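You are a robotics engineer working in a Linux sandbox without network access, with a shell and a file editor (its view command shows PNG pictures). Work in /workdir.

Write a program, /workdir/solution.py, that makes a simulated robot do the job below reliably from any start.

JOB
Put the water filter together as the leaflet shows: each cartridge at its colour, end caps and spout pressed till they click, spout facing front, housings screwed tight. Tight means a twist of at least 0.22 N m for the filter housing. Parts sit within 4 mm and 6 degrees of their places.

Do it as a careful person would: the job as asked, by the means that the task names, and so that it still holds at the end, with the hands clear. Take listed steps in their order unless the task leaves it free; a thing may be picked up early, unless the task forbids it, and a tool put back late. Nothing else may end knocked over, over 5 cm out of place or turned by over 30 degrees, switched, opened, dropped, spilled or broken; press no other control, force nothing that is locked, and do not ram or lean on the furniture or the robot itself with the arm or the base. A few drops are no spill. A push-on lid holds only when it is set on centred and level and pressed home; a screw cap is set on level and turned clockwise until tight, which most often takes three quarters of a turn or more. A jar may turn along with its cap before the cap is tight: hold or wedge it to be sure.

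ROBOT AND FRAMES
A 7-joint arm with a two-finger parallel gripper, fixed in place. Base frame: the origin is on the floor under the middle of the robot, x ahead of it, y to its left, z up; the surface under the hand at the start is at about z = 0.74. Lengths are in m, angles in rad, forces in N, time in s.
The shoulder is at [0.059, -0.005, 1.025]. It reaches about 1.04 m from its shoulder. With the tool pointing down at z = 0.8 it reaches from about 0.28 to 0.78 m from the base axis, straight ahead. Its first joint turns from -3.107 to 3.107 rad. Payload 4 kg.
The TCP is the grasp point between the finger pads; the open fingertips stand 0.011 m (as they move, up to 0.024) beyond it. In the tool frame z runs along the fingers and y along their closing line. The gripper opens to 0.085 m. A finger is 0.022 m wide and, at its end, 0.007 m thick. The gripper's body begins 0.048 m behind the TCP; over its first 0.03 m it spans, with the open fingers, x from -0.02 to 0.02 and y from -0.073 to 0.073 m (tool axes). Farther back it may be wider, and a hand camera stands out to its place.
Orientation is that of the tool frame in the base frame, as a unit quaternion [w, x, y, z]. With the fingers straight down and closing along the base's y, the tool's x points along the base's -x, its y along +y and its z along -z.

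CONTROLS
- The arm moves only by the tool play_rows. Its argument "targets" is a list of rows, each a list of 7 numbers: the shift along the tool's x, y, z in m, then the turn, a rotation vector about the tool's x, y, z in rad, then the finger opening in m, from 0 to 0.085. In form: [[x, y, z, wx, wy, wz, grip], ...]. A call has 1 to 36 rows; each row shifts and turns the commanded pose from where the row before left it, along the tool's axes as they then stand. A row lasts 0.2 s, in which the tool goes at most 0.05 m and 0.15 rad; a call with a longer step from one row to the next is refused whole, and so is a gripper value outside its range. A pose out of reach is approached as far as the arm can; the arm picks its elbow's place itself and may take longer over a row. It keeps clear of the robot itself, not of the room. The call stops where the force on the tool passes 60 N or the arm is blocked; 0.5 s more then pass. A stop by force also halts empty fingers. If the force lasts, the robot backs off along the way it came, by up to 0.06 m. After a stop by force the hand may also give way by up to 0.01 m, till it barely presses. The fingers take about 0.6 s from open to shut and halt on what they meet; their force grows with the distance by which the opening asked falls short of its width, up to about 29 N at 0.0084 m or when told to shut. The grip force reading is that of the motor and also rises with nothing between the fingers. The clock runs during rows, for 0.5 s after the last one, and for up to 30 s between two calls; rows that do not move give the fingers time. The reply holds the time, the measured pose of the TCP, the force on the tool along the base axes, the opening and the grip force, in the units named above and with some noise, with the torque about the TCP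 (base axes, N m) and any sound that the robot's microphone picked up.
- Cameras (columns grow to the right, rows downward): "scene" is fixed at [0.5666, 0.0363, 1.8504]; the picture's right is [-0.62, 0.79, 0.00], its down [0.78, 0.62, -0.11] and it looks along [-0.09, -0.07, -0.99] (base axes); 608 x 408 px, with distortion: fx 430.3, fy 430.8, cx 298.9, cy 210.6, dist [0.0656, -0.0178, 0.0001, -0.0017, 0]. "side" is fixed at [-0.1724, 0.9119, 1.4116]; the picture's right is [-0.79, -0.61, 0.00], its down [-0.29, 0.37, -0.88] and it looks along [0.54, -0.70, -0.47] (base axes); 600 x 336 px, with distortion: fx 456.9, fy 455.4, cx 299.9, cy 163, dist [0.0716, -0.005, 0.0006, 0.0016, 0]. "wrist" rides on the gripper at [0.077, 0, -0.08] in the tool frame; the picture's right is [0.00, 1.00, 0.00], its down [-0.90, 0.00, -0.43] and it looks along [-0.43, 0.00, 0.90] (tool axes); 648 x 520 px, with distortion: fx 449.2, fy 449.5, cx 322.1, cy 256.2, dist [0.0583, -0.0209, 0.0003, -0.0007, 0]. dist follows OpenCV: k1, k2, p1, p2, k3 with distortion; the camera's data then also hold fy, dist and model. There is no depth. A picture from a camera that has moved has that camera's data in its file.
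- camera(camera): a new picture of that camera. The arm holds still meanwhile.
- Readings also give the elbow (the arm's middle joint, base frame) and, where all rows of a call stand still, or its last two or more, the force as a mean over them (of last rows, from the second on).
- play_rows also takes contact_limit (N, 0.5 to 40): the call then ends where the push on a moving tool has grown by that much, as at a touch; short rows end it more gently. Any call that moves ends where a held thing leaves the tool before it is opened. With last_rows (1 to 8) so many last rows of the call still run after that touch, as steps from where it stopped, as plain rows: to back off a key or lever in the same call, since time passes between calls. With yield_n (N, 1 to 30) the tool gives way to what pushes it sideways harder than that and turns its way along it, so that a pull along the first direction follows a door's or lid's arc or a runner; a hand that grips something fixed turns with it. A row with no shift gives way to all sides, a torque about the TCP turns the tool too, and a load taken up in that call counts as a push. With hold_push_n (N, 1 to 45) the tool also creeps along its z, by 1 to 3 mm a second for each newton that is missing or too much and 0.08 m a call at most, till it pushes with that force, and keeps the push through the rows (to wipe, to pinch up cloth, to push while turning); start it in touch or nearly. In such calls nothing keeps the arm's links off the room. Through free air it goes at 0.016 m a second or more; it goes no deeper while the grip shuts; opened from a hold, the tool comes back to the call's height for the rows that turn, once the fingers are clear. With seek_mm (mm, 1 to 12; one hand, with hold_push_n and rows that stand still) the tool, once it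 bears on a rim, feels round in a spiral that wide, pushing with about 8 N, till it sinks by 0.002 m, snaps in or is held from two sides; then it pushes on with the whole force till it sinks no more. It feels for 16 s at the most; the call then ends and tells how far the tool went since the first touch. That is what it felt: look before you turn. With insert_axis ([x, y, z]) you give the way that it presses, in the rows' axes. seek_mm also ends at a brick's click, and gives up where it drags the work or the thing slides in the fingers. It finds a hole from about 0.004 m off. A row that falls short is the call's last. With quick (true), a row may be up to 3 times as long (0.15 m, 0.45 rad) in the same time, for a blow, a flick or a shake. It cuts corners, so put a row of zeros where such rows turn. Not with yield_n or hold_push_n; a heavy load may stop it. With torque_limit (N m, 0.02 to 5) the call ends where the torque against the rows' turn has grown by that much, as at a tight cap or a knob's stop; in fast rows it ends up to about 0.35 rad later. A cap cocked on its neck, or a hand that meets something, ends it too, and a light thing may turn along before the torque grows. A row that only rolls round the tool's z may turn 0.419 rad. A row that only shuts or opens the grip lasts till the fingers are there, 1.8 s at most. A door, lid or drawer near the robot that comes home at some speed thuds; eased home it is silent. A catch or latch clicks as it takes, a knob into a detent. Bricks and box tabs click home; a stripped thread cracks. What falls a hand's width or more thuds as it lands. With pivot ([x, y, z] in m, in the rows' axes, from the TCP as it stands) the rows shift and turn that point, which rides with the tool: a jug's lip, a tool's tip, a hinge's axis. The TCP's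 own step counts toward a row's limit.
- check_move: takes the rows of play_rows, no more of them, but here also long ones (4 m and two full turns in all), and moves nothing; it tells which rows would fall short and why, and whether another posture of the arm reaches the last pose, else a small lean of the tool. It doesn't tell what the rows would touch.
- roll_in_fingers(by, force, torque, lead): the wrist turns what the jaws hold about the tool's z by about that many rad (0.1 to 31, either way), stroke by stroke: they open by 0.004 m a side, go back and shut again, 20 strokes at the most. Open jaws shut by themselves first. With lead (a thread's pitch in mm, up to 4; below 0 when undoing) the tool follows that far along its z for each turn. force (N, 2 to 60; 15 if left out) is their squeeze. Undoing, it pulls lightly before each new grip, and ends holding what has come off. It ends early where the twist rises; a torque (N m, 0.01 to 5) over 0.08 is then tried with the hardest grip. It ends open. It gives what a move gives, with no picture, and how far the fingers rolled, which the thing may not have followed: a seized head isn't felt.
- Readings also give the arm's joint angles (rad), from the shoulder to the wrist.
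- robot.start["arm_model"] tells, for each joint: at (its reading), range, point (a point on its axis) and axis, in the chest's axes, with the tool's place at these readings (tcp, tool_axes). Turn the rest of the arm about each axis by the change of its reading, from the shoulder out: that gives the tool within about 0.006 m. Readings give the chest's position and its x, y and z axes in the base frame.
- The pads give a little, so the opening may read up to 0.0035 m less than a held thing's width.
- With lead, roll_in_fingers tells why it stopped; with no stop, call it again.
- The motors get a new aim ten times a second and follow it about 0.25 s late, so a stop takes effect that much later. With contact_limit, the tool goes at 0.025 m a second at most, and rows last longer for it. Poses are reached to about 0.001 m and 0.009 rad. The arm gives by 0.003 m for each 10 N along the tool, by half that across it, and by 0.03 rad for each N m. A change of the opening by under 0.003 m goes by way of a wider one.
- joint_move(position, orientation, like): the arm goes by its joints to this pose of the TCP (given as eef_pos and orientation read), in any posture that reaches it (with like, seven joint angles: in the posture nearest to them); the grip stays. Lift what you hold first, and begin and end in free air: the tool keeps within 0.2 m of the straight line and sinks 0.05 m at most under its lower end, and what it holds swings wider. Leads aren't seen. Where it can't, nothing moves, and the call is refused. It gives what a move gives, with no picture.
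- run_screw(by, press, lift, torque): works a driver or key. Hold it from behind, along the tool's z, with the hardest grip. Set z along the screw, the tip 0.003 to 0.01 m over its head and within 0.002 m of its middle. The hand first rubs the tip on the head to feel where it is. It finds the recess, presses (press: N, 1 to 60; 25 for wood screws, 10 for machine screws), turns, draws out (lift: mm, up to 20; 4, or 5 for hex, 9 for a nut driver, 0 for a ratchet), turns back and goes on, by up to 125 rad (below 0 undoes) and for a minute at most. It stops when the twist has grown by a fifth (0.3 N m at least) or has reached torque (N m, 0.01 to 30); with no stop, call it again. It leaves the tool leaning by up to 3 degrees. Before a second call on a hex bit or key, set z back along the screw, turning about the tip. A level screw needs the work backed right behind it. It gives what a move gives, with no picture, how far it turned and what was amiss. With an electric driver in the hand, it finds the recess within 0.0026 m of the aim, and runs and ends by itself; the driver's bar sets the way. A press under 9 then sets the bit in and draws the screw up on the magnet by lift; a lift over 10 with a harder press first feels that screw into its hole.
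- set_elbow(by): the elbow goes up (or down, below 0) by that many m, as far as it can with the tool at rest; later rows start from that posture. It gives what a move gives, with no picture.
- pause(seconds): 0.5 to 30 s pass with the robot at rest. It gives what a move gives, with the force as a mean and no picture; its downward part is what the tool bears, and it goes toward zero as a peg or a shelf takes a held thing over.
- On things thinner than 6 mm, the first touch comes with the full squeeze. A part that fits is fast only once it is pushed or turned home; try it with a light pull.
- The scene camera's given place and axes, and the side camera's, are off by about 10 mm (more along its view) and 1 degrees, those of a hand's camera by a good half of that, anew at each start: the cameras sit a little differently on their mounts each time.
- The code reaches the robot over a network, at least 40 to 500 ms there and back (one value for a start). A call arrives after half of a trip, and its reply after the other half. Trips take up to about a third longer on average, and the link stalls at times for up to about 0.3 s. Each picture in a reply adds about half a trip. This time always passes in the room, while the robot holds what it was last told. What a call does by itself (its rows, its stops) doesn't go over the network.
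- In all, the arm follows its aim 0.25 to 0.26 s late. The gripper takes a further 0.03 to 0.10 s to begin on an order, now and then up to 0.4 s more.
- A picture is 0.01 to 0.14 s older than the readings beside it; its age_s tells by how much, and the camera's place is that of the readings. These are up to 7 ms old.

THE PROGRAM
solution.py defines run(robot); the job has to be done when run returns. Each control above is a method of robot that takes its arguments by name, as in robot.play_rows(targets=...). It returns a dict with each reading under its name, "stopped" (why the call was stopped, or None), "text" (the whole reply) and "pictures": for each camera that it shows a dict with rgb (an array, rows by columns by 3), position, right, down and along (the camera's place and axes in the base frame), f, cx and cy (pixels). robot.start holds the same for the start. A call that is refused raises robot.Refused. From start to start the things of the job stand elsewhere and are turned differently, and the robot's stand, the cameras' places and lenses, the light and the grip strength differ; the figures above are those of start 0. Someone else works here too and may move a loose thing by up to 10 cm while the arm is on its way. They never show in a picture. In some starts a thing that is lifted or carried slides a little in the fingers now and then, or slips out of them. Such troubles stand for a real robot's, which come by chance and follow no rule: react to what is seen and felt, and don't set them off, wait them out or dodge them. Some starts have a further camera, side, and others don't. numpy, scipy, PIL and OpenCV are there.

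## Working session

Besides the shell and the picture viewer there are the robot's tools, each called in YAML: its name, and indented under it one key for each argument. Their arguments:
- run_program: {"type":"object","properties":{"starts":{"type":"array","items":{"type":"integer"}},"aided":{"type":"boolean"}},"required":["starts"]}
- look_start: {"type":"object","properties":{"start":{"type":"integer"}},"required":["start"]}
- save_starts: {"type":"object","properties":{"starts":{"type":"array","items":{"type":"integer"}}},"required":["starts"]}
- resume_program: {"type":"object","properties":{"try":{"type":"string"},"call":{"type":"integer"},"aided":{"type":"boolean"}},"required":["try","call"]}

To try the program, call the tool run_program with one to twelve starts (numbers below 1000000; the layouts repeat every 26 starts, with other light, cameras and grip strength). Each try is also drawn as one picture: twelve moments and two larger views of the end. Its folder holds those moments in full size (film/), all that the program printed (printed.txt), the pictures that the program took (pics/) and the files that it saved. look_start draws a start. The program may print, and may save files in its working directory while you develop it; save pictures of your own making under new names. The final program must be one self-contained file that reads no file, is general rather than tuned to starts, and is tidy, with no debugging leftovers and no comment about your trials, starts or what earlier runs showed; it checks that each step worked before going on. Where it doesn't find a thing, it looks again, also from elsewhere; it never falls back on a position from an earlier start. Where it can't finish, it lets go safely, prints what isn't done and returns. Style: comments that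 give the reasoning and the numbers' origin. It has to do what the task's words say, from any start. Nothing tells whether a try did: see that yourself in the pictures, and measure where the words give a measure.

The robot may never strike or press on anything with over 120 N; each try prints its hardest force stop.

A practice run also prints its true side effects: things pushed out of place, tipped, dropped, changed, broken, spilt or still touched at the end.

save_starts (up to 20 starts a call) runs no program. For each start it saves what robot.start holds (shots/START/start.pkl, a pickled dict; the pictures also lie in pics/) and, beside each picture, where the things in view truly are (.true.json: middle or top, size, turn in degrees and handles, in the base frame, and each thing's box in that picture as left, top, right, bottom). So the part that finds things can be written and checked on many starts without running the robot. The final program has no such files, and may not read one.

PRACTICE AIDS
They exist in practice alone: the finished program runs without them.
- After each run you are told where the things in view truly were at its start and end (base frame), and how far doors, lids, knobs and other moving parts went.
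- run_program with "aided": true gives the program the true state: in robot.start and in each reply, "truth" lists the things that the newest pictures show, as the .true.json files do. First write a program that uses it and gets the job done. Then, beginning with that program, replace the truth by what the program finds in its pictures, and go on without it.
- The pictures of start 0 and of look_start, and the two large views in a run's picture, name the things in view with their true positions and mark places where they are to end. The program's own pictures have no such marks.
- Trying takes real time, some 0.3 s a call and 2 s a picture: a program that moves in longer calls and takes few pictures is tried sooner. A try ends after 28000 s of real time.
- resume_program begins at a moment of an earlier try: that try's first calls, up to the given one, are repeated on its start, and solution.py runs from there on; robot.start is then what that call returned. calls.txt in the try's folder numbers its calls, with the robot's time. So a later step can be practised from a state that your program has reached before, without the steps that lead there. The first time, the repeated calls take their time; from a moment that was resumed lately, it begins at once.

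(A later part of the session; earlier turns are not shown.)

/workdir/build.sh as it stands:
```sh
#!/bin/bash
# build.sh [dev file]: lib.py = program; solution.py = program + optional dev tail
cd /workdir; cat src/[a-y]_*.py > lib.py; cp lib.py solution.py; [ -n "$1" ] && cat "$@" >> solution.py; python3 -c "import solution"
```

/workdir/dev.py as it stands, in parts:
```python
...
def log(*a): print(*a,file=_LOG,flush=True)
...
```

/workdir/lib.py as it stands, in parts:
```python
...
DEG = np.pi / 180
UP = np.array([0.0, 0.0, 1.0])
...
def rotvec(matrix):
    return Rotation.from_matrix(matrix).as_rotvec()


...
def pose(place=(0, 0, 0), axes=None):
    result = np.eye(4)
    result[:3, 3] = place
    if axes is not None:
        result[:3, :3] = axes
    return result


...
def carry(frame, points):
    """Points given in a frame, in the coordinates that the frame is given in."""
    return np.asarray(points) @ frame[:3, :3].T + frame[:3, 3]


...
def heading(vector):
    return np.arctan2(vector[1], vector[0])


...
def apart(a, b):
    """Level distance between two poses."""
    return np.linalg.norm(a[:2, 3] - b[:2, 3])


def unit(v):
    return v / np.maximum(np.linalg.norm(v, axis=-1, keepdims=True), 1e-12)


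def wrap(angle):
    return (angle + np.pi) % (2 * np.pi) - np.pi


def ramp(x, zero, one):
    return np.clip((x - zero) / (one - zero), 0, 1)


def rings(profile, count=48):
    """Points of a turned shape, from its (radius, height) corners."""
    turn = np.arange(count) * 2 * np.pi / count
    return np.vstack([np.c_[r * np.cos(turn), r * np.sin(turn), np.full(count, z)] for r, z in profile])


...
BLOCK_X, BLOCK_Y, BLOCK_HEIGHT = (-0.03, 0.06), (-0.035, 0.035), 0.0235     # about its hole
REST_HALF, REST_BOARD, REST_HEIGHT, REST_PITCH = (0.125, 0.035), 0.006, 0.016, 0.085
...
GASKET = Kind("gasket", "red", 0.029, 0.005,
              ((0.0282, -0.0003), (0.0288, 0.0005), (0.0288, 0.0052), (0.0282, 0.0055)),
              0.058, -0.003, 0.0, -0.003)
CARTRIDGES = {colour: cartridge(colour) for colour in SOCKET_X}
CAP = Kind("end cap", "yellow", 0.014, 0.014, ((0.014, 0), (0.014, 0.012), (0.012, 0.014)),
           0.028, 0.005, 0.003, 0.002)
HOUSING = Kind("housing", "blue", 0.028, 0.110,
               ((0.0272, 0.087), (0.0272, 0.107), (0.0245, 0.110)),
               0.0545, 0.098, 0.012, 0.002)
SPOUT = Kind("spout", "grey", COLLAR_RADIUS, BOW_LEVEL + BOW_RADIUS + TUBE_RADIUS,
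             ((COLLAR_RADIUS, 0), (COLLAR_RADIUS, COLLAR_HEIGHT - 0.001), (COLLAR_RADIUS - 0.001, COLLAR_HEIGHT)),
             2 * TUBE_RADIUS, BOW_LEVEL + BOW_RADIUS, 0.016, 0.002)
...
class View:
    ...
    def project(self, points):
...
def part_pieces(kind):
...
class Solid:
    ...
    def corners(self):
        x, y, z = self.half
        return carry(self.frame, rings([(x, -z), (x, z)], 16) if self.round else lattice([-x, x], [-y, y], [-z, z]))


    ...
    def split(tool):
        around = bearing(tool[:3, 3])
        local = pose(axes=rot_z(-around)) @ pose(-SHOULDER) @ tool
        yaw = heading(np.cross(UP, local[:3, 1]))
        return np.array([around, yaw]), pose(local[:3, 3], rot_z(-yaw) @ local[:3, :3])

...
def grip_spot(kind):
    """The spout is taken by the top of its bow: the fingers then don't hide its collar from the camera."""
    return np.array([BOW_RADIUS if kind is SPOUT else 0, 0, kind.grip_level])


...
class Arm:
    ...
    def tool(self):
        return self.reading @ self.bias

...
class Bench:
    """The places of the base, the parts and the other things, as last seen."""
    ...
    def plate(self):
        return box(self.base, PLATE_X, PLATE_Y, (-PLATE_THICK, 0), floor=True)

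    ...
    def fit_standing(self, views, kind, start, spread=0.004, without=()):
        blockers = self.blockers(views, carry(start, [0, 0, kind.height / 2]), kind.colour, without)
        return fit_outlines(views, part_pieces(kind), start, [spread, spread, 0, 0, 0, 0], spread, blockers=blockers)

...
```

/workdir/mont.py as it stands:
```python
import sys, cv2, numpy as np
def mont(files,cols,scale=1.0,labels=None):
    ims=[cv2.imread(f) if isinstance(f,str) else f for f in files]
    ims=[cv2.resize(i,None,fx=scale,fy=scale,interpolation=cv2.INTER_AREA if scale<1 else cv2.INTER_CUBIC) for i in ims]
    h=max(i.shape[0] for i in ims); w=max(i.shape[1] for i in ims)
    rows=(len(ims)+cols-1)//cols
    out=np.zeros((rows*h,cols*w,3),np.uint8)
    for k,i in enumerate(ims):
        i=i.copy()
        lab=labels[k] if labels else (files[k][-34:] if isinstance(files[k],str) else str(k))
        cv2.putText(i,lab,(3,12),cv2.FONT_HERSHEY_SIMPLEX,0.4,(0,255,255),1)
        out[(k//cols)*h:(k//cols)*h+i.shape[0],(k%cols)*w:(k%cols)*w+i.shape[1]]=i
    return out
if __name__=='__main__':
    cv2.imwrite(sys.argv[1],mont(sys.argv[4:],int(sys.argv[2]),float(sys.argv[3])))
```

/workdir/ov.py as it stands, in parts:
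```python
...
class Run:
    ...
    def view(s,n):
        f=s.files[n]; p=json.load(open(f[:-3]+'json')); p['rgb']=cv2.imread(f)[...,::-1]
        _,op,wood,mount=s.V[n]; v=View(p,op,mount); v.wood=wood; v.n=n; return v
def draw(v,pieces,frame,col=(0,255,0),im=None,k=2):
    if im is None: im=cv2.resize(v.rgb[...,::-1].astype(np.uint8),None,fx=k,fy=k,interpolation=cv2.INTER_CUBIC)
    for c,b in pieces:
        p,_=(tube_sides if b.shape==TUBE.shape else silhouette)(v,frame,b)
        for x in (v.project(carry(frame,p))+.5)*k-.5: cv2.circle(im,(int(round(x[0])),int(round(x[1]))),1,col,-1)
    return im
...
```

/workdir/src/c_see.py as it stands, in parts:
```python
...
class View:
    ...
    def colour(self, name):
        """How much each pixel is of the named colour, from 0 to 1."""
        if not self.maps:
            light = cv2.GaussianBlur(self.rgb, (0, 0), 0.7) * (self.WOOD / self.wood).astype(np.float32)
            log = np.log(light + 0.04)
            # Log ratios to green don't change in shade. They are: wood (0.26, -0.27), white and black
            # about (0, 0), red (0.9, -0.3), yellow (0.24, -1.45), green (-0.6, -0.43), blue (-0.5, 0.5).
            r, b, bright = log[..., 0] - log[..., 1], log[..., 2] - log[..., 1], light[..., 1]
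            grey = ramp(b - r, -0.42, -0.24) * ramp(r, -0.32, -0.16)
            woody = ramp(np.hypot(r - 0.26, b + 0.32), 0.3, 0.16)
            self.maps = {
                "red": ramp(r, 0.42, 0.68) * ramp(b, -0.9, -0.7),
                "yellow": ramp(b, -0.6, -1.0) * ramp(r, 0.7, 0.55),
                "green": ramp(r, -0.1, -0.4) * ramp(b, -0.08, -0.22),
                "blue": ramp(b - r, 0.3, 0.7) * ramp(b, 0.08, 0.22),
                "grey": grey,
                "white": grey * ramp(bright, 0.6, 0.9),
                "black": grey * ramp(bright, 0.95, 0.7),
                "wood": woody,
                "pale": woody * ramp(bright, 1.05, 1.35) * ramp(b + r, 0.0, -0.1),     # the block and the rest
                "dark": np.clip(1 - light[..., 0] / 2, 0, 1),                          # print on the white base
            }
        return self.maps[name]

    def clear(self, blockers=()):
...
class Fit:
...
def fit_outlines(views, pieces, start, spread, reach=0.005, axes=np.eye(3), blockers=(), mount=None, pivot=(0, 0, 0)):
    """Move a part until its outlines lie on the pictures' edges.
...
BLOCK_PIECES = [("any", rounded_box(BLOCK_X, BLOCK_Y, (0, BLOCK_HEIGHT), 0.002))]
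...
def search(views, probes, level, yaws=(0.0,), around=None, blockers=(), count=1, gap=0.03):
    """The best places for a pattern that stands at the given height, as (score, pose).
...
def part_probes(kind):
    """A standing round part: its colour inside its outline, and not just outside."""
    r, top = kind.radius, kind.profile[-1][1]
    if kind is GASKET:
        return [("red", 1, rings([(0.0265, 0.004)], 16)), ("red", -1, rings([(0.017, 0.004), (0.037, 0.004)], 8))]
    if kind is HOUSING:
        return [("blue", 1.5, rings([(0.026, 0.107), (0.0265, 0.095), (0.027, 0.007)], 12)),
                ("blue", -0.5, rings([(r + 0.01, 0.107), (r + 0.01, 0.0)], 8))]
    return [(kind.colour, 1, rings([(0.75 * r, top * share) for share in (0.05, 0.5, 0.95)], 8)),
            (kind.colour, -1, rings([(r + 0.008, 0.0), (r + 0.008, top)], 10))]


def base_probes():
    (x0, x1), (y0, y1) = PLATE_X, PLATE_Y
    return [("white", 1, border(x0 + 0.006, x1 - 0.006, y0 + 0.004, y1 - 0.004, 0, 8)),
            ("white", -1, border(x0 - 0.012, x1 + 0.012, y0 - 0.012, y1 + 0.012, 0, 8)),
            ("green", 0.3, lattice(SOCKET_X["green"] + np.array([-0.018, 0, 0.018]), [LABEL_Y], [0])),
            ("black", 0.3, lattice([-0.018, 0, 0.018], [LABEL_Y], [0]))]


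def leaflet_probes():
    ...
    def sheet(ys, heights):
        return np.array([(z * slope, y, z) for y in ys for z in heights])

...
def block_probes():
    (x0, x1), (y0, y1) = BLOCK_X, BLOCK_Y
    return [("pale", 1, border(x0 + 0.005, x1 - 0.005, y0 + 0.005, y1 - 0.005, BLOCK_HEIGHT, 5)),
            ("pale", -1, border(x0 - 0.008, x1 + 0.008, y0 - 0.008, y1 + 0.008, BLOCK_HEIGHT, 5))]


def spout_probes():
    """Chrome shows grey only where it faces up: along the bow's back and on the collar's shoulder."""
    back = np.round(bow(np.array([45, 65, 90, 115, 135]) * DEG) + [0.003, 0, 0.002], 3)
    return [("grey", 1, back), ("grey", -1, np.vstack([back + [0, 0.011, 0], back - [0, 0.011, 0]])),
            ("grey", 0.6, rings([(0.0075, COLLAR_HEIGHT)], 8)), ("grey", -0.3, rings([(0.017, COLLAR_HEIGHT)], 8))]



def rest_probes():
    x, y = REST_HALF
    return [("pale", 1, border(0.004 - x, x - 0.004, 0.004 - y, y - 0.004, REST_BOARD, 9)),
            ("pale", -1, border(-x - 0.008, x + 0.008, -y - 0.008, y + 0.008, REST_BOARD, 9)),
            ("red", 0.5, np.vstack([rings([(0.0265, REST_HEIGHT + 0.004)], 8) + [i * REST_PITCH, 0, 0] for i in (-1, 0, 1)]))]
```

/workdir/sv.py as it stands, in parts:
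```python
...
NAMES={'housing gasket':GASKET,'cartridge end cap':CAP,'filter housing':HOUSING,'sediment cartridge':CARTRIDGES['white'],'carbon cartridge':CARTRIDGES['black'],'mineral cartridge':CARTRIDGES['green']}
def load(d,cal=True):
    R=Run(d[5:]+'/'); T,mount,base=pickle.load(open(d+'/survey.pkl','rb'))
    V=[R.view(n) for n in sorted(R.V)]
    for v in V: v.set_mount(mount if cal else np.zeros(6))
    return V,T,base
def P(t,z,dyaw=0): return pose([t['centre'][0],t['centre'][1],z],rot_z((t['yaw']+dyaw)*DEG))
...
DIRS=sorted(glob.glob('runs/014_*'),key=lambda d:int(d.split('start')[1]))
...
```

View /workdir/v/a.png

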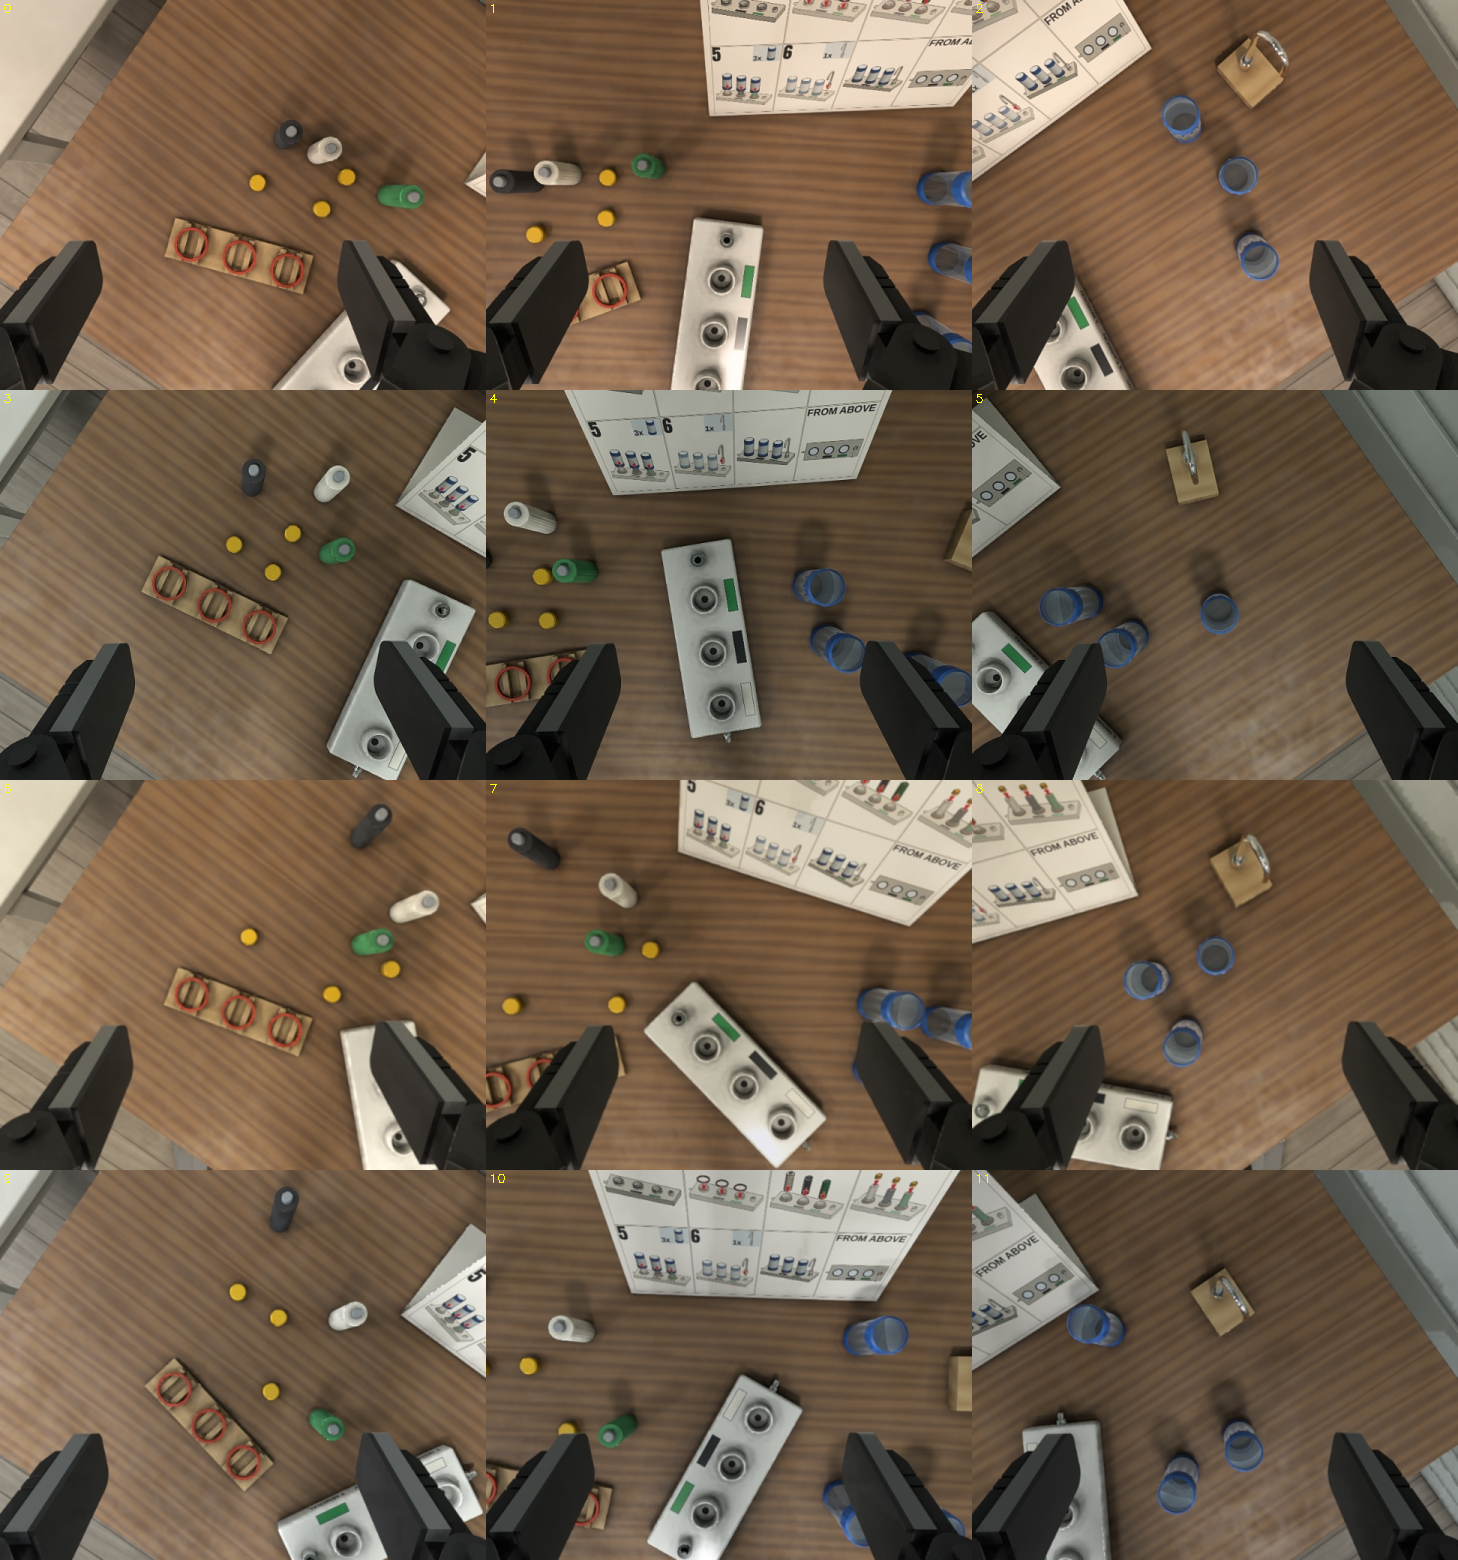

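```bash
cd /workdir; python3 - <<'E'
def sub(f,a,b,n=1):
    s=open(f).read(); assert a in s,(f,a); open(f,'w').write(s.replace(a,b) if n==0 else s.replace(a,b,n))
sub('src/c_see.py','''        return [("blue", 1.5, rings([(0.026, 0.107), (0.0265, 0.095), (0.027, 0.007)], 12)),
                ("blue", -0.5, rings([(r + 0.01, 0.107), (r + 0.01, 0.0)], 8))]''','''        return [("glassy", 0.7, rings([(0.02, z) for z in (0.005, 0.055, 0.107)], 8)),
                ("near blue", 0.6, rings([(0.026, 0.107), (0.0265, 0.095)], 12)),
                ("glassy", -0.7, rings([(r + 0.008, 0.107), (r + 0.008, 0.005)], 10))]''')
sub('src/c_see.py','''                "grey": grey,
''','''                "grey": grey,
                "glassy": ramp(b - r, -0.4, -0.2) * ramp(b, -0.25, -0.1),               # a housing, bands and all
''')
sub('src/c_see.py','''            }
        return self.maps[name]''','''            }
            self.maps["near blue"] = cv2.dilate(ramp(b - r, 0.15, 0.45) * ramp(b, 0.0, 0.15), np.ones((5, 5), np.uint8))
        return self.maps[name]''')
E
./build.sh; cat > sv2.py <<'E'
from sv import *
import collections
S=collections.defaultdict(list)
for d in DIRS:
  for cal in (1,0):
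    V,T,base=load(d,cal); V=V[:3]; B=Bench(); B.base=base; covers=[B.plate().corners()]
    S['base'].append(search(V,base_probes(),.768,np.arange(0,360,3)*DEG,count=2,gap=.2))
    r=search(V, leaflet_probes(), B.table, np.arange(-60, 61, 3) * DEG, blockers=covers,count=2,gap=.15); S['leaf'].append(r); B.leaflet=r[0][1]
    covers.append(B.sheet().corners())
    S['rest'].append(search(V, rest_probes(), B.table, np.arange(0, 180, 2) * DEG, blockers=covers,count=2,gap=.2))
    probes = block_probes() + [(colour, weight, points + UP * BLOCK_HEIGHT) for colour, weight, points in spout_probes()]
    r=search(V, probes, B.table, np.arange(0, 360, 4) * DEG, blockers=covers,count=2,gap=.1); S['block'].append(r)
    t=[t for t in T if t['name']=='filter spout'][0]; sp=P(t,.74,270)@pose([-.03,0,0]); f=fit_outlines(V,BLOCK_PIECES,r[0][1],[.006,.006,0,0,0,.1],.008)
    if cal: print(d[9:],'block err %.0f mm %.0f deg -> %.1f %.1f q=%.2f'%(apart(sp,r[0][1])*1000,wrap(heading(sp[:,0])-heading(r[0][1][:,0]))/DEG,apart(sp,f.pose)*1000,wrap(heading(sp[:,0])-heading(f.pose[:,0]))/DEG,f.quality))
    for n,k in NAMES.items():
        tr=[np.array(t['centre'][:2]) for t in T if t['name']==n]; hit=0
        for score,rough in search(V,part_probes(k),B.table+(REST_HEIGHT if k is GASKET else 0),blockers=covers,count=len(tr)+3):
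            f=B.fit_standing(V,k,rough,.006); ok=min(np.linalg.norm(f.pose[:2,3]-t) for t in tr)<(.006 if cal else .02); hit+=ok
            S[n,cal,ok].append((score,f.quality))
        if hit<len(tr): print('missed',d,n,cal)
for k,v in S.items():
    if isinstance(k,str): print(k,'best',np.round(sorted(r[0][0] for r in v)[:3],2),'second',np.round(sorted(r[1][0] for r in v)[-3:],2))
for k in sorted(k for k in S if not isinstance(k,str)):
    a=np.array(S[k]); i=np.argsort(a.sum(1)); print(k,np.round(a[i[:4]] if k[2] else a[i[-4:]],2).tolist(), np.round(a.min(0) if k[2] else a.max(0),2))
E
python3 sv2.py
```

```text
start0 block err 1 mm -1 deg -> 1.1 0.4 q=0.95
start2 block err 2 mm 2 deg -> 0.1 0.3 q=0.84
start3 block err 4 mm -2 deg -> 1.8 -0.0 q=0.89
start5 block err 3 mm -1 deg -> 1.5 -0.1 q=0.94
start7 block err 2 mm 6 deg -> 2.4 0.5 q=0.93
start9 block err 1 mm -2 deg -> 0.9 -0.4 q=0.96
start10 block err 2 mm 1 deg -> 1.8 0.1 q=0.84
start12 block err 4 mm -4 deg -> 2.3 0.0 q=0.70
start15 block err 3 mm 1 deg -> 0.9 0.0 q=0.93
start18 block err 3 mm -1 deg -> 0.8 0.9 q=0.81
start22 block err 2 mm 3 deg -> 1.5 -0.8 q=0.84
start24 block err 2 mm -2 deg -> 1.0 0.2 q=0.87
base best [0.64 0.69 0.79] second [0.34 0.37 0.44]
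leaf best [0.75 0.78 0.78] second [0.53 0.54 0.57]
rest best [0.52 0.55 0.59] second [0.28 0.29 0.31]
block best [1.03 1.74 1.75] second [0.98 1.   1.02]
('carbon cartridge', 0, np.False_) [[0.48, 0.27], [0.55, 0.22], [0.43, 0.5], [0.41, 0.54]] [0.55 0.54]
('carbon cartridge', 0, np.True_) [[0.34, 0.2], [0.25, 0.71], [0.62, 0.46], [0.56, 0.53]] [0.25 0.2 ]
('carbon cartridge', 1, np.False_) [[0.51, 0.3], [0.52, 0.34], [0.41, 0.52], [0.41, 0.56]] [0.52 0.56]
('carbon cartridge', 1, np.True_) [[0.67, 0.9], [0.68, 0.94], [0.69, 0.93], [0.67, 0.96]] [0.67 0.9 ]
('cartridge end cap', 0, np.False_) [[0.28, 0.0], [0.29, 0.0], [0.3, 0.0], [0.3, 0.0]] [0.3 0. ]
('cartridge end cap', 0, np.True_) [[0.6, 0.34], [0.62, 0.49], [0.71, 0.41], [0.63, 0.5]] [0.6  0.34]
('cartridge end cap', 1, np.False_) [[0.28, 0.0], [0.29, 0.0], [0.3, 0.0], [0.3, 0.0]] [0.3 0. ]
('cartridge end cap', 1, np.True_) [[0.9, 0.63], [0.94, 0.6], [0.9, 0.72], [0.98, 0.65]] [0.83 0.6 ]
('filter housing', 0, np.False_) [[0.14, 0.47], [0.16, 0.46], [0.18, 0.45], [0.16, 0.55]] [0.24 0.55]
('filter housing', 0, np.True_) [[0.53, 0.35], [0.54, 0.37], [0.53, 0.51], [0.58, 0.48]] [0.53 0.35]
('filter housing', 1, np.False_) [[0.16, 0.39], [0.15, 0.42], [0.14, 0.47], [0.15, 0.64]] [0.23 0.64]
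('filter housing', 1, np.True_) [[0.79, 0.6], [0.82, 0.69], [0.77, 0.75], [0.75, 0.79]] [0.72 0.6 ]
('housing gasket', 0, np.False_) [[0.28, 0.2], [0.32, 0.15], [0.31, 0.16], [0.32, 0.18]] [0.32 0.2 ]
('housing gasket', 0, np.True_) [[0.25, 0.11], [0.58, 0.48], [0.52, 0.58], [0.57, 0.58]] [0.25 0.11]
('housing gasket', 1, np.False_) [[0.28, 0.15], [0.25, 0.18], [0.29, 0.14], [0.29, 0.17]] [0.32 0.18]
('housing gasket', 1, np.True_) [[0.85, 0.7], [0.83, 0.79], [0.82, 0.8], [0.83, 0.81]] [0.78 0.7 ]
('mineral cartridge', 0, np.False_) [[0.25, 0.1], [0.23, 0.13], [0.25, 0.16], [0.23, 0.18]] [0.28 0.18]
('mineral cartridge', 0, np.True_) [[0.54, 0.43], [0.56, 0.49], [0.63, 0.47], [0.71, 0.49]] [0.54 0.43]
('mineral cartridge', 1, np.False_) [[0.23, 0.14], [0.23, 0.14], [0.24, 0.16], [0.27, 0.15]] [0.28 0.16]
('mineral cartridge', 1, np.True_) [[0.67, 0.88], [0.7, 0.85], [0.68, 0.92], [0.69, 0.92]] [0.67 0.85]
('sediment cartridge', 0, np.False_) [[0.42, 0.34], [0.43, 0.33], [0.45, 0.32], [0.44, 0.4]] [0.48 0.4 ]
('sediment cartridge', 0, np.True_) [[0.67, 0.54], [0.75, 0.53], [0.73, 0.55], [0.75, 0.56]] [0.67 0.53]
('sediment cartridge', 1, np.False_) [[0.49, 0.3], [0.41, 0.4], [0.44, 0.38], [0.49, 0.39]] [0.49 0.4 ]
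('sediment cartridge', 1, np.True_) [[0.73, 0.9], [0.74, 0.9], [0.74, 0.92], [0.74, 0.93]] [0.73 0.9 ]
```

```bash
cd /workdir; sed -n '/^def run/,$p' runs/008_start1/solution.py; grep "fit " runs/008_start1/log.txt | cut -c1-170 | head -40; grep "fit .*\(check_hold\|let_go\)" runs/007_start1/log.txt | cut -c1-170 | head -40
```

```text
def run(robot):
    job=restore(robot,'/workdir/runs/007_start1/ck_228.pkl'); arm,bench=job.arm,job.bench
    try:
        arm.aim=arm.reading
        arm.move(raised(arm.ordered,.12)); arm.take_posture(pose([.55,.05,1.03],hand_axes(0,0)))
        for colour,mode in zip(SOCKET_X,(0,1,2)):
            cart=[p for p in bench.parts if p.kind is CARTRIDGES[colour]][0]
            job.travel(raised(pose(cart.pose[:3,3],hand_axes(0,15*DEG)),.13)); v=job.look()
            f=fit_outlines([v],[('any',rings(NIPPLE))],cart.pose,[.002,.002,0,0,0,0],.002); cart.pose=f.pose
            seat=raised(cart.pose,.085)
            job.pick(job.nearest(CAP),seat,.018)
            frame=job.line_up(seat,.008)
            save(job,'cap above')
            def dz(): log('   cap off seat',mm((arm.tool@job.held-frame)[:3,3]))
            arm.feel(raised(frame,-.003)@inverse(job.held),4); dz()
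            job.check_hold(job.look())
            if mode==0:
                for i in range(5):
                    arm.move(raised(arm.ordered,-.0015)); dz()
                    if arm.reply['force'][2]>24: break
            elif mode==1:
                arm.feel(raised(frame,-.012)@inverse(job.held),25); dz()
            else:
                arm.hold_still(10,hold_push_n=22); dz(); arm.aim=arm.reading
            job.check_hold(job.look())
            arm.move(raised(arm.ordered,max(0,(arm.tool-arm.ordered)[2,3]))); dz()
            job.let_go(frame); save(job,'cap')
    except Exception:
        import traceback; traceback.print_exc()
    dump()
   fit 0 run<_run_code any q=0.70 seen=1.00 at=[585.2, 157.6, 768.0] d=[0.2, -0.1, 0.0] r=[0.0, 0.0, 0.0] 
   fit 1 fit_standing<still_there yellow q=0.86 seen=1.00 at=[601.2, 307.0, 740.0] d=[0.4, -0.2, 0.0] r=[0.0, 0.0, 0.0] 
   fit 2 fit_standing<still_there yellow q=0.94 seen=1.00 at=[601.6, 307.0, 740.0] d=[0.3, -0.0, 0.0] r=[0.0, 0.0, 0.0] 
   fit 3 check_hold<pick yellow q=0.64 seen=0.61 at=[601.3, 307.8, 760.7] d=[0.2, 0.0, -0.5] r=[-0.02, -0.65, -0.0] 
   fit 4 check_hold<line_up yellow q=0.49 seen=0.62 at=[583.9, 157.7, 870.9] d=[-0.2, 0.1, 0.5] r=[0.03, 0.77, 0.0] 
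   fit 5 fit_base<line_up grey q=0.99 seen=0.32 at=[577.6, 70.1, 768.0] d=[0.3, 0.0, 0.0] r=[0.0, 0.0, 0.02] 
   fit 6 check_hold<run yellow q=0.48 seen=0.61 at=[584.8, 157.8, 851.8] d=[-0.3, 0.1, 0.8] r=[0.02, 2.01, -0.0] 
   fit 7 check_hold<run yellow q=0.51 seen=0.62 at=[585.7, 158.1, 851.2] d=[-0.6, 0.2, 1.6] r=[-0.01, 2.95, 0.0] 
   fit 8 fit_standing<let_go yellow q=0.68 seen=1.00 at=[584.7, 158.0, 853.0] d=[-0.4, 0.3, 0.0] r=[0.0, 0.0, 0.0] 
   fit 9 run<_run_code any q=0.96 seen=1.00 at=[577.0, 70.6, 768.0] d=[-0.3, 0.5, 0.0] r=[0.0, 0.0, 0.0] 
   fit 10 fit_standing<still_there yellow q=0.80 seen=1.00 at=[589.6, 406.5, 740.0] d=[0.6, -0.1, 0.0] r=[0.0, 0.0, 0.0] 
   fit 11 fit_standing<still_there yellow q=0.99 seen=1.00 at=[589.7, 406.3, 740.0] d=[0.1, -0.2, 0.0] r=[0.0, 0.0, 0.0] 
   fit 12 check_hold<pick yellow q=0.90 seen=0.61 at=[589.5, 407.2, 760.5] d=[0.3, 0.0, -0.6] r=[0.01, -1.02, -0.0] 
   fit 13 check_hold<line_up yellow q=0.49 seen=0.60 at=[575.3, 70.2, 870.7] d=[-0.3, 0.1, 1.2] r=[-0.01, 2.09, 0.0] 
   fit 14 fit_base<line_up grey q=0.81 seen=0.50 at=[577.5, 70.0, 768.0] d=[0.2, -0.1, 0.0] r=[0.0, 0.0, 0.02] 
   fit 15 check_hold<run yellow q=0.56 seen=0.60 at=[577.1, 70.9, 852.3] d=[0.0, 0.1, 0.7] r=[0.03, 2.45, 0.0] 
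   fit 16 check_hold<run yellow q=0.54 seen=0.57 at=[577.1, 70.5, 851.0] d=[-1.0, 0.2, 0.7] r=[-0.01, 2.23, 0.0] 
   fit 17 fit_standing<let_go yellow q=0.73 seen=1.00 at=[577.1, 70.3, 853.0] d=[0.2, -0.3, 0.0] r=[0.0, 0.0, 0.0] 
   fit 18 run<_run_code any q=0.92 seen=1.00 at=[570.0, -18.0, 768.0] d=[0.4, -0.5, 0.0] r=[0.0, 0.0, 0.0] 
   fit 19 fit_standing<still_there yellow q=0.83 seen=1.00 at=[711.7, 416.5, 740.0] d=[0.5, -0.4, 0.0] r=[0.0, 0.0, 0.0] 
   fit 20 fit_standing<still_there yellow q=0.99 seen=1.00 at=[711.7, 416.6, 740.0] d=[0.1, 0.0, 0.0] r=[0.0, 0.0, 0.0] 
   fit 21 check_hold<pick yellow q=0.82 seen=0.65 at=[711.5, 417.1, 760.7] d=[0.2, -0.0, -0.7] r=[0.0, -1.16, -0.0] 
   fit 22 check_hold<line_up yellow q=0.67 seen=0.65 at=[568.2, -17.3, 873.2] d=[-0.4, 0.2, -1.4] r=[-0.03, -0.22, 0.0] 
   fit 23 fit_base<line_up grey q=0.99 seen=0.26 at=[577.3, 70.2, 768.0] d=[0.0, 0.1, 0.0] r=[0.0, 0.0, 0.02] 
   fit 24 check_hold<run yellow q=0.73 seen=0.63 at=[569.6, -16.8, 854.0] d=[-0.3, 0.1, -1.5] r=[-0.03, -0.05, 0.0] 
   fit 25 check_hold<run yellow q=0.76 seen=0.59 at=[573.3, -18.5, 854.2] d=[-1.3, -0.0, -2.5] r=[0.06, -1.81, 0.0] 
   fit 26 fit_standing<let_go yellow q=0.81 seen=1.00 at=[569.4, -17.6, 853.0] d=[-0.6, 0.4, 0.0] r=[0.0, 0.0, 0.0] 
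   fit 6 check_hold<pick red q=0.97 seen=0.79 at=[493.2, 333.8, 757.1] d=[0.9, 0.0, -1.0] r=[-0.16, 0.17, 0.0] 
   fit 7 check_hold<pick red q=0.96 seen=0.79 at=[492.6, 332.7, 774.0] d=[1.0, 0.0, -1.1] r=[-0.1, 0.24, -0.0] 
   fit 8 check_hold<line_up red q=1.00 seen=0.78 at=[585.8, 158.5, 796.7] d=[1.1, 0.0, -1.2] r=[-0.06, 0.39, -0.0] 
   fit 10 check_hold<line_up red q=0.98 seen=0.79 at=[586.0, 157.8, 790.5] d=[1.1, 0.0, -1.2] r=[-0.06, 0.37, -0.0] 
   fit 12 check_hold<fit_gasket red q=0.55 seen=0.79 at=[585.7, 158.1, 770.2] d=[0.8, 0.0, -0.9] r=[-0.09, -0.14, 0.0] 
   fit 13 fit_standing<let_go red q=0.65 seen=1.00 at=[585.7, 158.5, 768.0] d=[0.7, 0.7, 0.0] r=[0.0, 0.0, 0.0] 
   fit 17 check_hold<pick red q=0.98 seen=0.80 at=[467.2, 414.2, 757.1] d=[0.8, -0.0, -1.1] r=[-0.2, -0.11, -0.0] 
   fit 18 check_hold<pick red q=0.95 seen=0.80 at=[467.2, 413.0, 774.0] d=[0.9, -0.0, -1.3] r=[-0.19, 0.18, -0.0] 
   fit 19 check_hold<line_up red q=1.00 seen=0.80 at=[577.3, 71.1, 797.2] d=[1.0, -0.0, -1.3] r=[-0.05, 0.25, 0.0] 
   fit 21 check_hold<line_up red q=0.91 seen=0.79 at=[577.6, 70.3, 791.3] d=[1.0, -0.0, -1.4] r=[0.07, 0.26, -0.0] 
   fit 23 check_hold<fit_gasket red q=0.57 seen=0.80 at=[577.4, 70.0, 770.0] d=[0.7, 0.0, -1.1] r=[-0.11, -0.24, 0.0] 
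   fit 24 fit_standing<let_go red q=0.65 seen=1.00 at=[577.3, 70.1, 768.0] d=[-0.0, -0.0, 0.0] r=[0.0, 0.0, 0.0] 
   fit 28 check_hold<pick red q=0.92 seen=0.79 at=[440.8, 494.5, 757.1] d=[0.6, -0.0, -1.1] r=[0.4, 0.02, -0.0] 
   fit 29 check_hold<pick red q=0.97 seen=0.79 at=[440.0, 493.8, 774.3] d=[0.7, -0.0, -1.2] r=[0.41, 0.19, 0.0] 
   fit 30 check_hold<line_up red q=1.00 seen=0.80 at=[569.9, -16.3, 797.2] d=[0.6, 0.0, -1.2] r=[0.33, 0.11, -0.0] 
   fit 32 check_hold<line_up red q=0.99 seen=0.80 at=[569.8, -18.4, 790.6] d=[0.7, 0.0, -1.2] r=[0.27, 0.14, 0.0] 
   fit 34 check_hold<fit_gasket red q=0.57 seen=0.80 at=[570.1, -17.7, 770.6] d=[0.5, 0.0, -1.0] r=[0.33, -0.16, -0.0] 
   fit 35 fit_standing<let_go red q=0.65 seen=1.00 at=[570.3, -17.8, 768.0] d=[0.8, -0.3, 0.0] r=[0.0, 0.0, 0.0] 
   fit 39 check_hold<pick white q=0.99 seen=0.56 at=[678.5, 360.9, 741.2] d=[0.6, 0.2, -1.1] r=[-0.09, -0.58, -0.0] 
   fit 40 check_hold<pick white q=0.99 seen=0.57 at=[679.0, 361.5, 761.3] d=[0.9, 0.1, -0.8] r=[-0.06, -0.14, -0.0] 
   fit 41 check_hold<line_up white q=0.53 seen=0.57 at=[585.6, 158.3, 798.0] d=[1.3, 0.1, -1.8] r=[-0.29, -0.85, -0.0] 
   fit 43 check_hold<line_up white q=0.62 seen=0.56 at=[585.7, 157.9, 790.1] d=[1.2, 0.1, -1.9] r=[-0.27, -0.95, -0.0] 
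   fit 45 check_hold<fit_cartridge white q=0.70 seen=0.46 at=[582.1, 157.1, 780.8] d=[0.0, 0.6, -12.8] r=[-1.76, -10.98, -0.0] 
   fit 46 fit_standing<let_go white q=0.21 seen=1.00 at=[584.6, 158.2, 768.0] d=[-0.4, 0.5, 0.0] r=[0.0, 0.0, 0.0] 
   fit 50 check_hold<pick black q=0.98 seen=0.56 at=[658.3, 513.0, 740.3] d=[0.5, -0.0, -0.1] r=[0.11, 0.19, 0.0] 
   fit 51 check_hold<pick black q=1.00 seen=0.56 at=[658.3, 512.7, 761.3] d=[0.4, -0.0, -0.2] r=[0.14, 0.04, -0.0] 
   fit 52 check_hold<line_up black q=0.80 seen=0.57 at=[578.3, 72.7, 794.3] d=[1.7, -0.1, 2.1] r=[0.28, 2.63, -0.0] 
   fit 54 check_hold<line_up black q=0.91 seen=0.57 at=[577.4, 71.8, 788.4] d=[1.1, 0.0, 0.7] r=[0.1, 1.22, -0.0] 
   fit 56 check_hold<fit_cartridge black q=0.79 seen=0.54 at=[576.8, 69.8, 770.5] d=[0.4, 0.1, -2.4] r=[-0.21, -1.67, -0.0] 
   fit 57 fit_standing<let_go black q=0.97 seen=1.00 at=[577.0, 70.8, 768.0] d=[-0.3, 0.7, 0.0] r=[0.0, 0.0, 0.0] 
   fit 61 check_hold<pick green q=1.00 seen=0.55 at=[716.9, 287.0, 741.1] d=[0.4, -0.1, -1.0] r=[0.02, -0.56, 0.0] 
   fit 62 check_hold<pick green q=1.00 seen=0.55 at=[717.2, 288.1, 760.9] d=[0.6, -0.1, -0.5] r=[0.03, 0.05, 0.0] 
   fit 63 check_hold<line_up green q=0.95 seen=0.55 at=[569.0, -16.7, 797.4] d=[0.6, -0.1, -0.6] r=[0.08, -0.05, 0.0] 
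   fit 65 check_hold<line_up green q=0.96 seen=0.56 at=[571.5, -16.1, 787.9] d=[1.2, -0.2, 0.3] r=[0.2, 1.23, 0.0] 
   fit 67 check_hold<fit_cartridge green q=0.77 seen=0.53 at=[567.8, -19.1, 772.5] d=[-1.1, 0.1, -4.5] r=[-0.49, -4.79, 0.0] 
   fit 68 fit_standing<let_go green q=0.71 seen=1.00 at=[569.8, -18.0, 768.0] d=[0.3, -0.4, 0.0] r=[0.0, 0.0, 0.0] 
```

```bash
cd /workdir
cat > t12.py <<'E'
from ov import *
def kind_of(f):
    c=f['pieces'][0][0]
    return {'red':GASKET,'yellow':CAP,'blue':HOUSING,'any':SPOUT}.get(c) or CARTRIDGES.get(c)
for run in ('007','008','010','012'):
    R=Run(run); L=[l.split() for l in open(R.d+'/log.txt') if l.startswith('   fit')]
    for l in L:
        if 'hold<' not in l[2] or 'fit_' in l[2]: continue
        f=R.fits[int(l[1])]; k=kind_of(f); v=R.view(f['views'][0]); S=f['start']
        if run=='007' and k is GASKET and int(l[1])>12: continue
        y=v.tool[:3,1]; down=unit(-UP-y*(-UP@y)); ax=np.c_[np.cross(y,down),y,down]
        P=part_pieces(k); o=''
        if k is SPOUT: P=P[:1]
        for pieces in [P]+([[('any',P[0][1]),P[1]]] if k.colour=='white' else []):
          for sp in ([0,.0003,.003,0,.03,0] if k is not SPOUT else [0,0,0,.02,.03,0],[.002,.0003,.003,0,.03,0]):
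            g=fit_outlines([v],pieces,S,sp,.003,ax,pivot=grip_spot(k))
            o+=' | q%.2f foot %s pitch %4.1f'%(g.quality,np.round(ax.T@(g.pose-S)[:3,3]*1000,1),ax[:,1]@rotvec(g.pose[:3,:3]@S[:3,:3].T)/DEG)
        print(run,l[1],l[2][-7:],k.colour,o)
E
python3 t12.py
```

```text
007 6 ld<pick red  | q0.90 foot [ 0.1 -0.   0.5] pitch -1.1 | q0.96 foot [ 1.1  0.  -0.9] pitch  0.3
007 7 ld<pick red  | q0.90 foot [0.1 0.1 0.5] pitch -1.1 | q0.97 foot [ 1.1  0.  -0.9] pitch  0.3
007 8 line_up red  | q0.84 foot [0.1 0.1 0.5] pitch -1.1 | q1.00 foot [ 1.2  0.  -1.1] pitch  0.5
007 10 line_up red  | q0.86 foot [0.1 0.1 0.5] pitch -1.1 | q0.98 foot [ 1.2 -0.  -1.1] pitch  0.5
007 39 ld<pick white  | q0.90 foot [0.1 0.2 0.6] pitch  0.1 | q0.90 foot [0.2 0.2 0.6] pitch  0.1 | q0.92 foot [0.2 0.2 0.6] pitch  0.2 | q0.91 foot [0.3 0.2 0.5] pitch  0.2
007 40 ld<pick white  | q0.90 foot [0.4 0.2 0.7] pitch  0.3 | q0.89 foot [0.5 0.2 0.4] pitch  0.2 | q0.91 foot [0.4 0.2 0.7] pitch  0.3 | q0.89 foot [0.5 0.2 0.3] pitch  0.2
007 41 line_up white  | q0.76 foot [0.3 0.2 0.6] pitch  0.3 | q0.74 foot [0.5 0.2 0.2] pitch  0.2 | q0.84 foot [0.3 0.2 0.7] pitch  0.3 | q0.82 foot [0.6 0.2 0.1] pitch  0.2
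007 43 line_up white  | q0.79 foot [0.2 0.3 0.6] pitch  0.2 | q0.77 foot [0.4 0.2 0.2] pitch  0.1 | q0.84 foot [0.3 0.3 0.6] pitch  0.2 | q0.77 foot [ 2.9  0.2 -0.4] pitch  1.5
007 50 ld<pick black  | q0.97 foot [0.5 0.1 0.5] pitch  0.5 | q0.97 foot [0.5 0.1 0.6] pitch  0.5
007 51 ld<pick black  | q0.98 foot [0.3 0.1 0.4] pitch  0.3 | q0.98 foot [0.3 0.1 0.6] pitch  0.3
007 52 line_up black  | q0.90 foot [0.6 0.1 0.6] pitch  0.5 | q0.91 foot [ 2.2  0.1 -0.1] pitch  1.4
007 54 line_up black  | q0.96 foot [0.8 0.1 0.7] pitch  0.7 | q0.95 foot [1.3 0.1 0.2] pitch  0.8
007 61 ld<pick green  | q0.97 foot [0.2 0.  0.3] pitch  0.2 | q0.97 foot [0.3 0.  0.1] pitch  0.2
007 62 ld<pick green  | q0.98 foot [0.4 0.1 0.3] pitch  0.3 | q0.97 foot [0.4 0.  0.1] pitch  0.2
007 63 line_up green  | q0.97 foot [0.3 0.1 0.4] pitch  0.3 | q0.98 foot [0.4 0.  0.1] pitch  0.2
007 65 line_up green  | q0.98 foot [0.9 0.1 0.5] pitch  0.8 | q0.99 foot [ 1.2  0.  -0. ] pitch  0.7
008 3 ld<pick yellow  | q0.66 foot [-0.1  0.1 -0.1] pitch -1.6 | q0.64 foot [ 0.2  0.  -0.5] pitch -0.7
008 4 line_up yellow  | q0.48 foot [0.1 0.1 0.1] pitch  1.0 | q0.49 foot [-0.2  0.1  0.5] pitch  0.8
008 6 old<run yellow  | q0.47 foot [0.1 0.1 0. ] pitch  1.2 | q0.48 foot [-1.   0.2  2.4] pitch  3.4
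008 7 old<run yellow  | q0.46 foot [0.2 0.1 0.1] pitch  2.3 | q0.50 foot [-0.6  0.2  1.5] pitch  2.9
008 12 ld<pick yellow  | q0.89 foot [-0.2  0.1 -0.1] pitch -2.4 | q0.90 foot [ 0.3  0.  -0.6] pitch -1.0
008 13 line_up yellow  | q0.47 foot [0.1 0.1 0.2] pitch  0.7 | q0.51 foot [-0.6  0.2  1.6] pitch  2.2
008 15 old<run yellow  | q0.55 foot [0.2 0.1 0.4] pitch  2.3 | q0.56 foot [-0.   0.1  0.8] pitch  2.5
008 16 old<run yellow  | q0.52 foot [ 0.1  0.1 -1.4] pitch  0.6 | q0.54 foot [-1.   0.2  0.7] pitch  2.2
008 21 ld<pick yellow  | q0.82 foot [-0.  -0.  -0.6] pitch -0.4 | q0.82 foot [-0.  -0.  -0.8] pitch -1.2
008 22 line_up yellow  | q0.69 foot [-0.7  0.1 -2.8] pitch -8.2 | q0.67 foot [-0.8  0.2 -1.3] pitch -0.2
008 24 old<run yellow  | q0.71 foot [-0.6  0.  -2.8] pitch -7.2 | q0.73 foot [-0.7  0.1 -1.4] pitch -0.1
008 25 old<run yellow  | q0.74 foot [-1.2 -0.2 -6.1] pitch -14.2 | q0.76 foot [-1.9 -0.  -2.1] pitch -1.9
010 2 ld<pick blue  | q0.63 foot [ 0.4 -0.3  0.2] pitch  0.2 | q0.64 foot [ 0.3 -0.3  0.3] pitch  0.3
010 3 line_up blue  | q0.71 foot [ 1.4 -0.2  3.6] pitch  0.8 | q0.68 foot [ 1.5 -0.3  3.4] pitch  0.7
010 5 old<run blue  | q0.65 foot [ 1.6 -0.3  3.6] pitch  0.9 | q0.65 foot [ 1.6 -0.3  3.4] pitch  0.8
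010 6 old<run blue  | q0.65 foot [ 1.  -0.3  3.6] pitch  0.6 | q0.65 foot [ 1.1 -0.3  3.4] pitch  0.5
010 10 ld<pick blue  | q0.58 foot [ 0.3  0.3 -0.1] pitch  0.2 | q0.66 foot [0.2 0.3 0.3] pitch  0.4
010 11 line_up blue  | q0.60 foot [ 0.4  0.2 -0.1] pitch  0.2 | q0.70 foot [0.3 0.2 0.2] pitch  0.4
010 13 old<run blue  | q0.60 foot [ 0.7  0.2 -0.1] pitch  0.4 | q0.67 foot [0.7 0.2 0.1] pitch  0.6
010 14 old<run blue  | q0.59 foot [ 0.6  0.2 -0.1] pitch  0.3 | q0.64 foot [0.5 0.2 0.2] pitch  0.5
012 8 old<run grey  | q0.48 foot [-0.6  0.9  0.1] pitch -0.2 | q0.76 foot [-0.6  1.3 41.1] pitch  2.8
012 9 old<run grey  | q0.41 foot [-2.6  1.7  0.6] pitch -1.0 | q0.84 foot [-2.8  1.5 42. ] pitch -1.6
012 10 old<run grey  | q0.63 foot [ 0.   0.4 -0. ] pitch  0.0 | q0.58 foot [-1.4  0.1  9.9] pitch -3.1
012 12 old<run grey  | q0.67 foot [ 0.1  0.5 -0. ] pitch  0.0 | q0.62 foot [0.2 0.3 0.3] pitch  0.1
012 13 old<run grey  | q0.73 foot [ 0.1 -0.3 -0. ] pitch  0.0 | q0.70 foot [ 0.1 -0.2 -0.9] pitch -0.2
012 14 old<run grey  | q0.70 foot [ 0.1  0.8 -0. ] pitch  0.0 | q0.72 foot [ 0.2  0.7 -1.6] pitch  0.2
012 15 old<run grey  | q0.68 foot [ 0.2  1.  -0. ] pitch  0.1 | q0.72 foot [-0.9  0.5 31.3] pitch -2.3
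```

```bash
cd /workdir; cat > t13.py <<'E'
from ov import *
R=Run('008'); ims=[]
for i in (3,4,12,13,21,22):
    f=R.fits[i]; v=R.view(f['views'][0]); im=draw(v,f['pieces'],f['start'],k=4); c=v.project(carry(f['start'],[0,0,.007]))*4
    ims.append(cv2.getRectSubPix(im,(560,560),(float(c[0]),float(c[1]))))
cv2.imwrite('v/a.png',mont(ims,3,.8))
E
python3 t13.py
```

```text
(no output)
```

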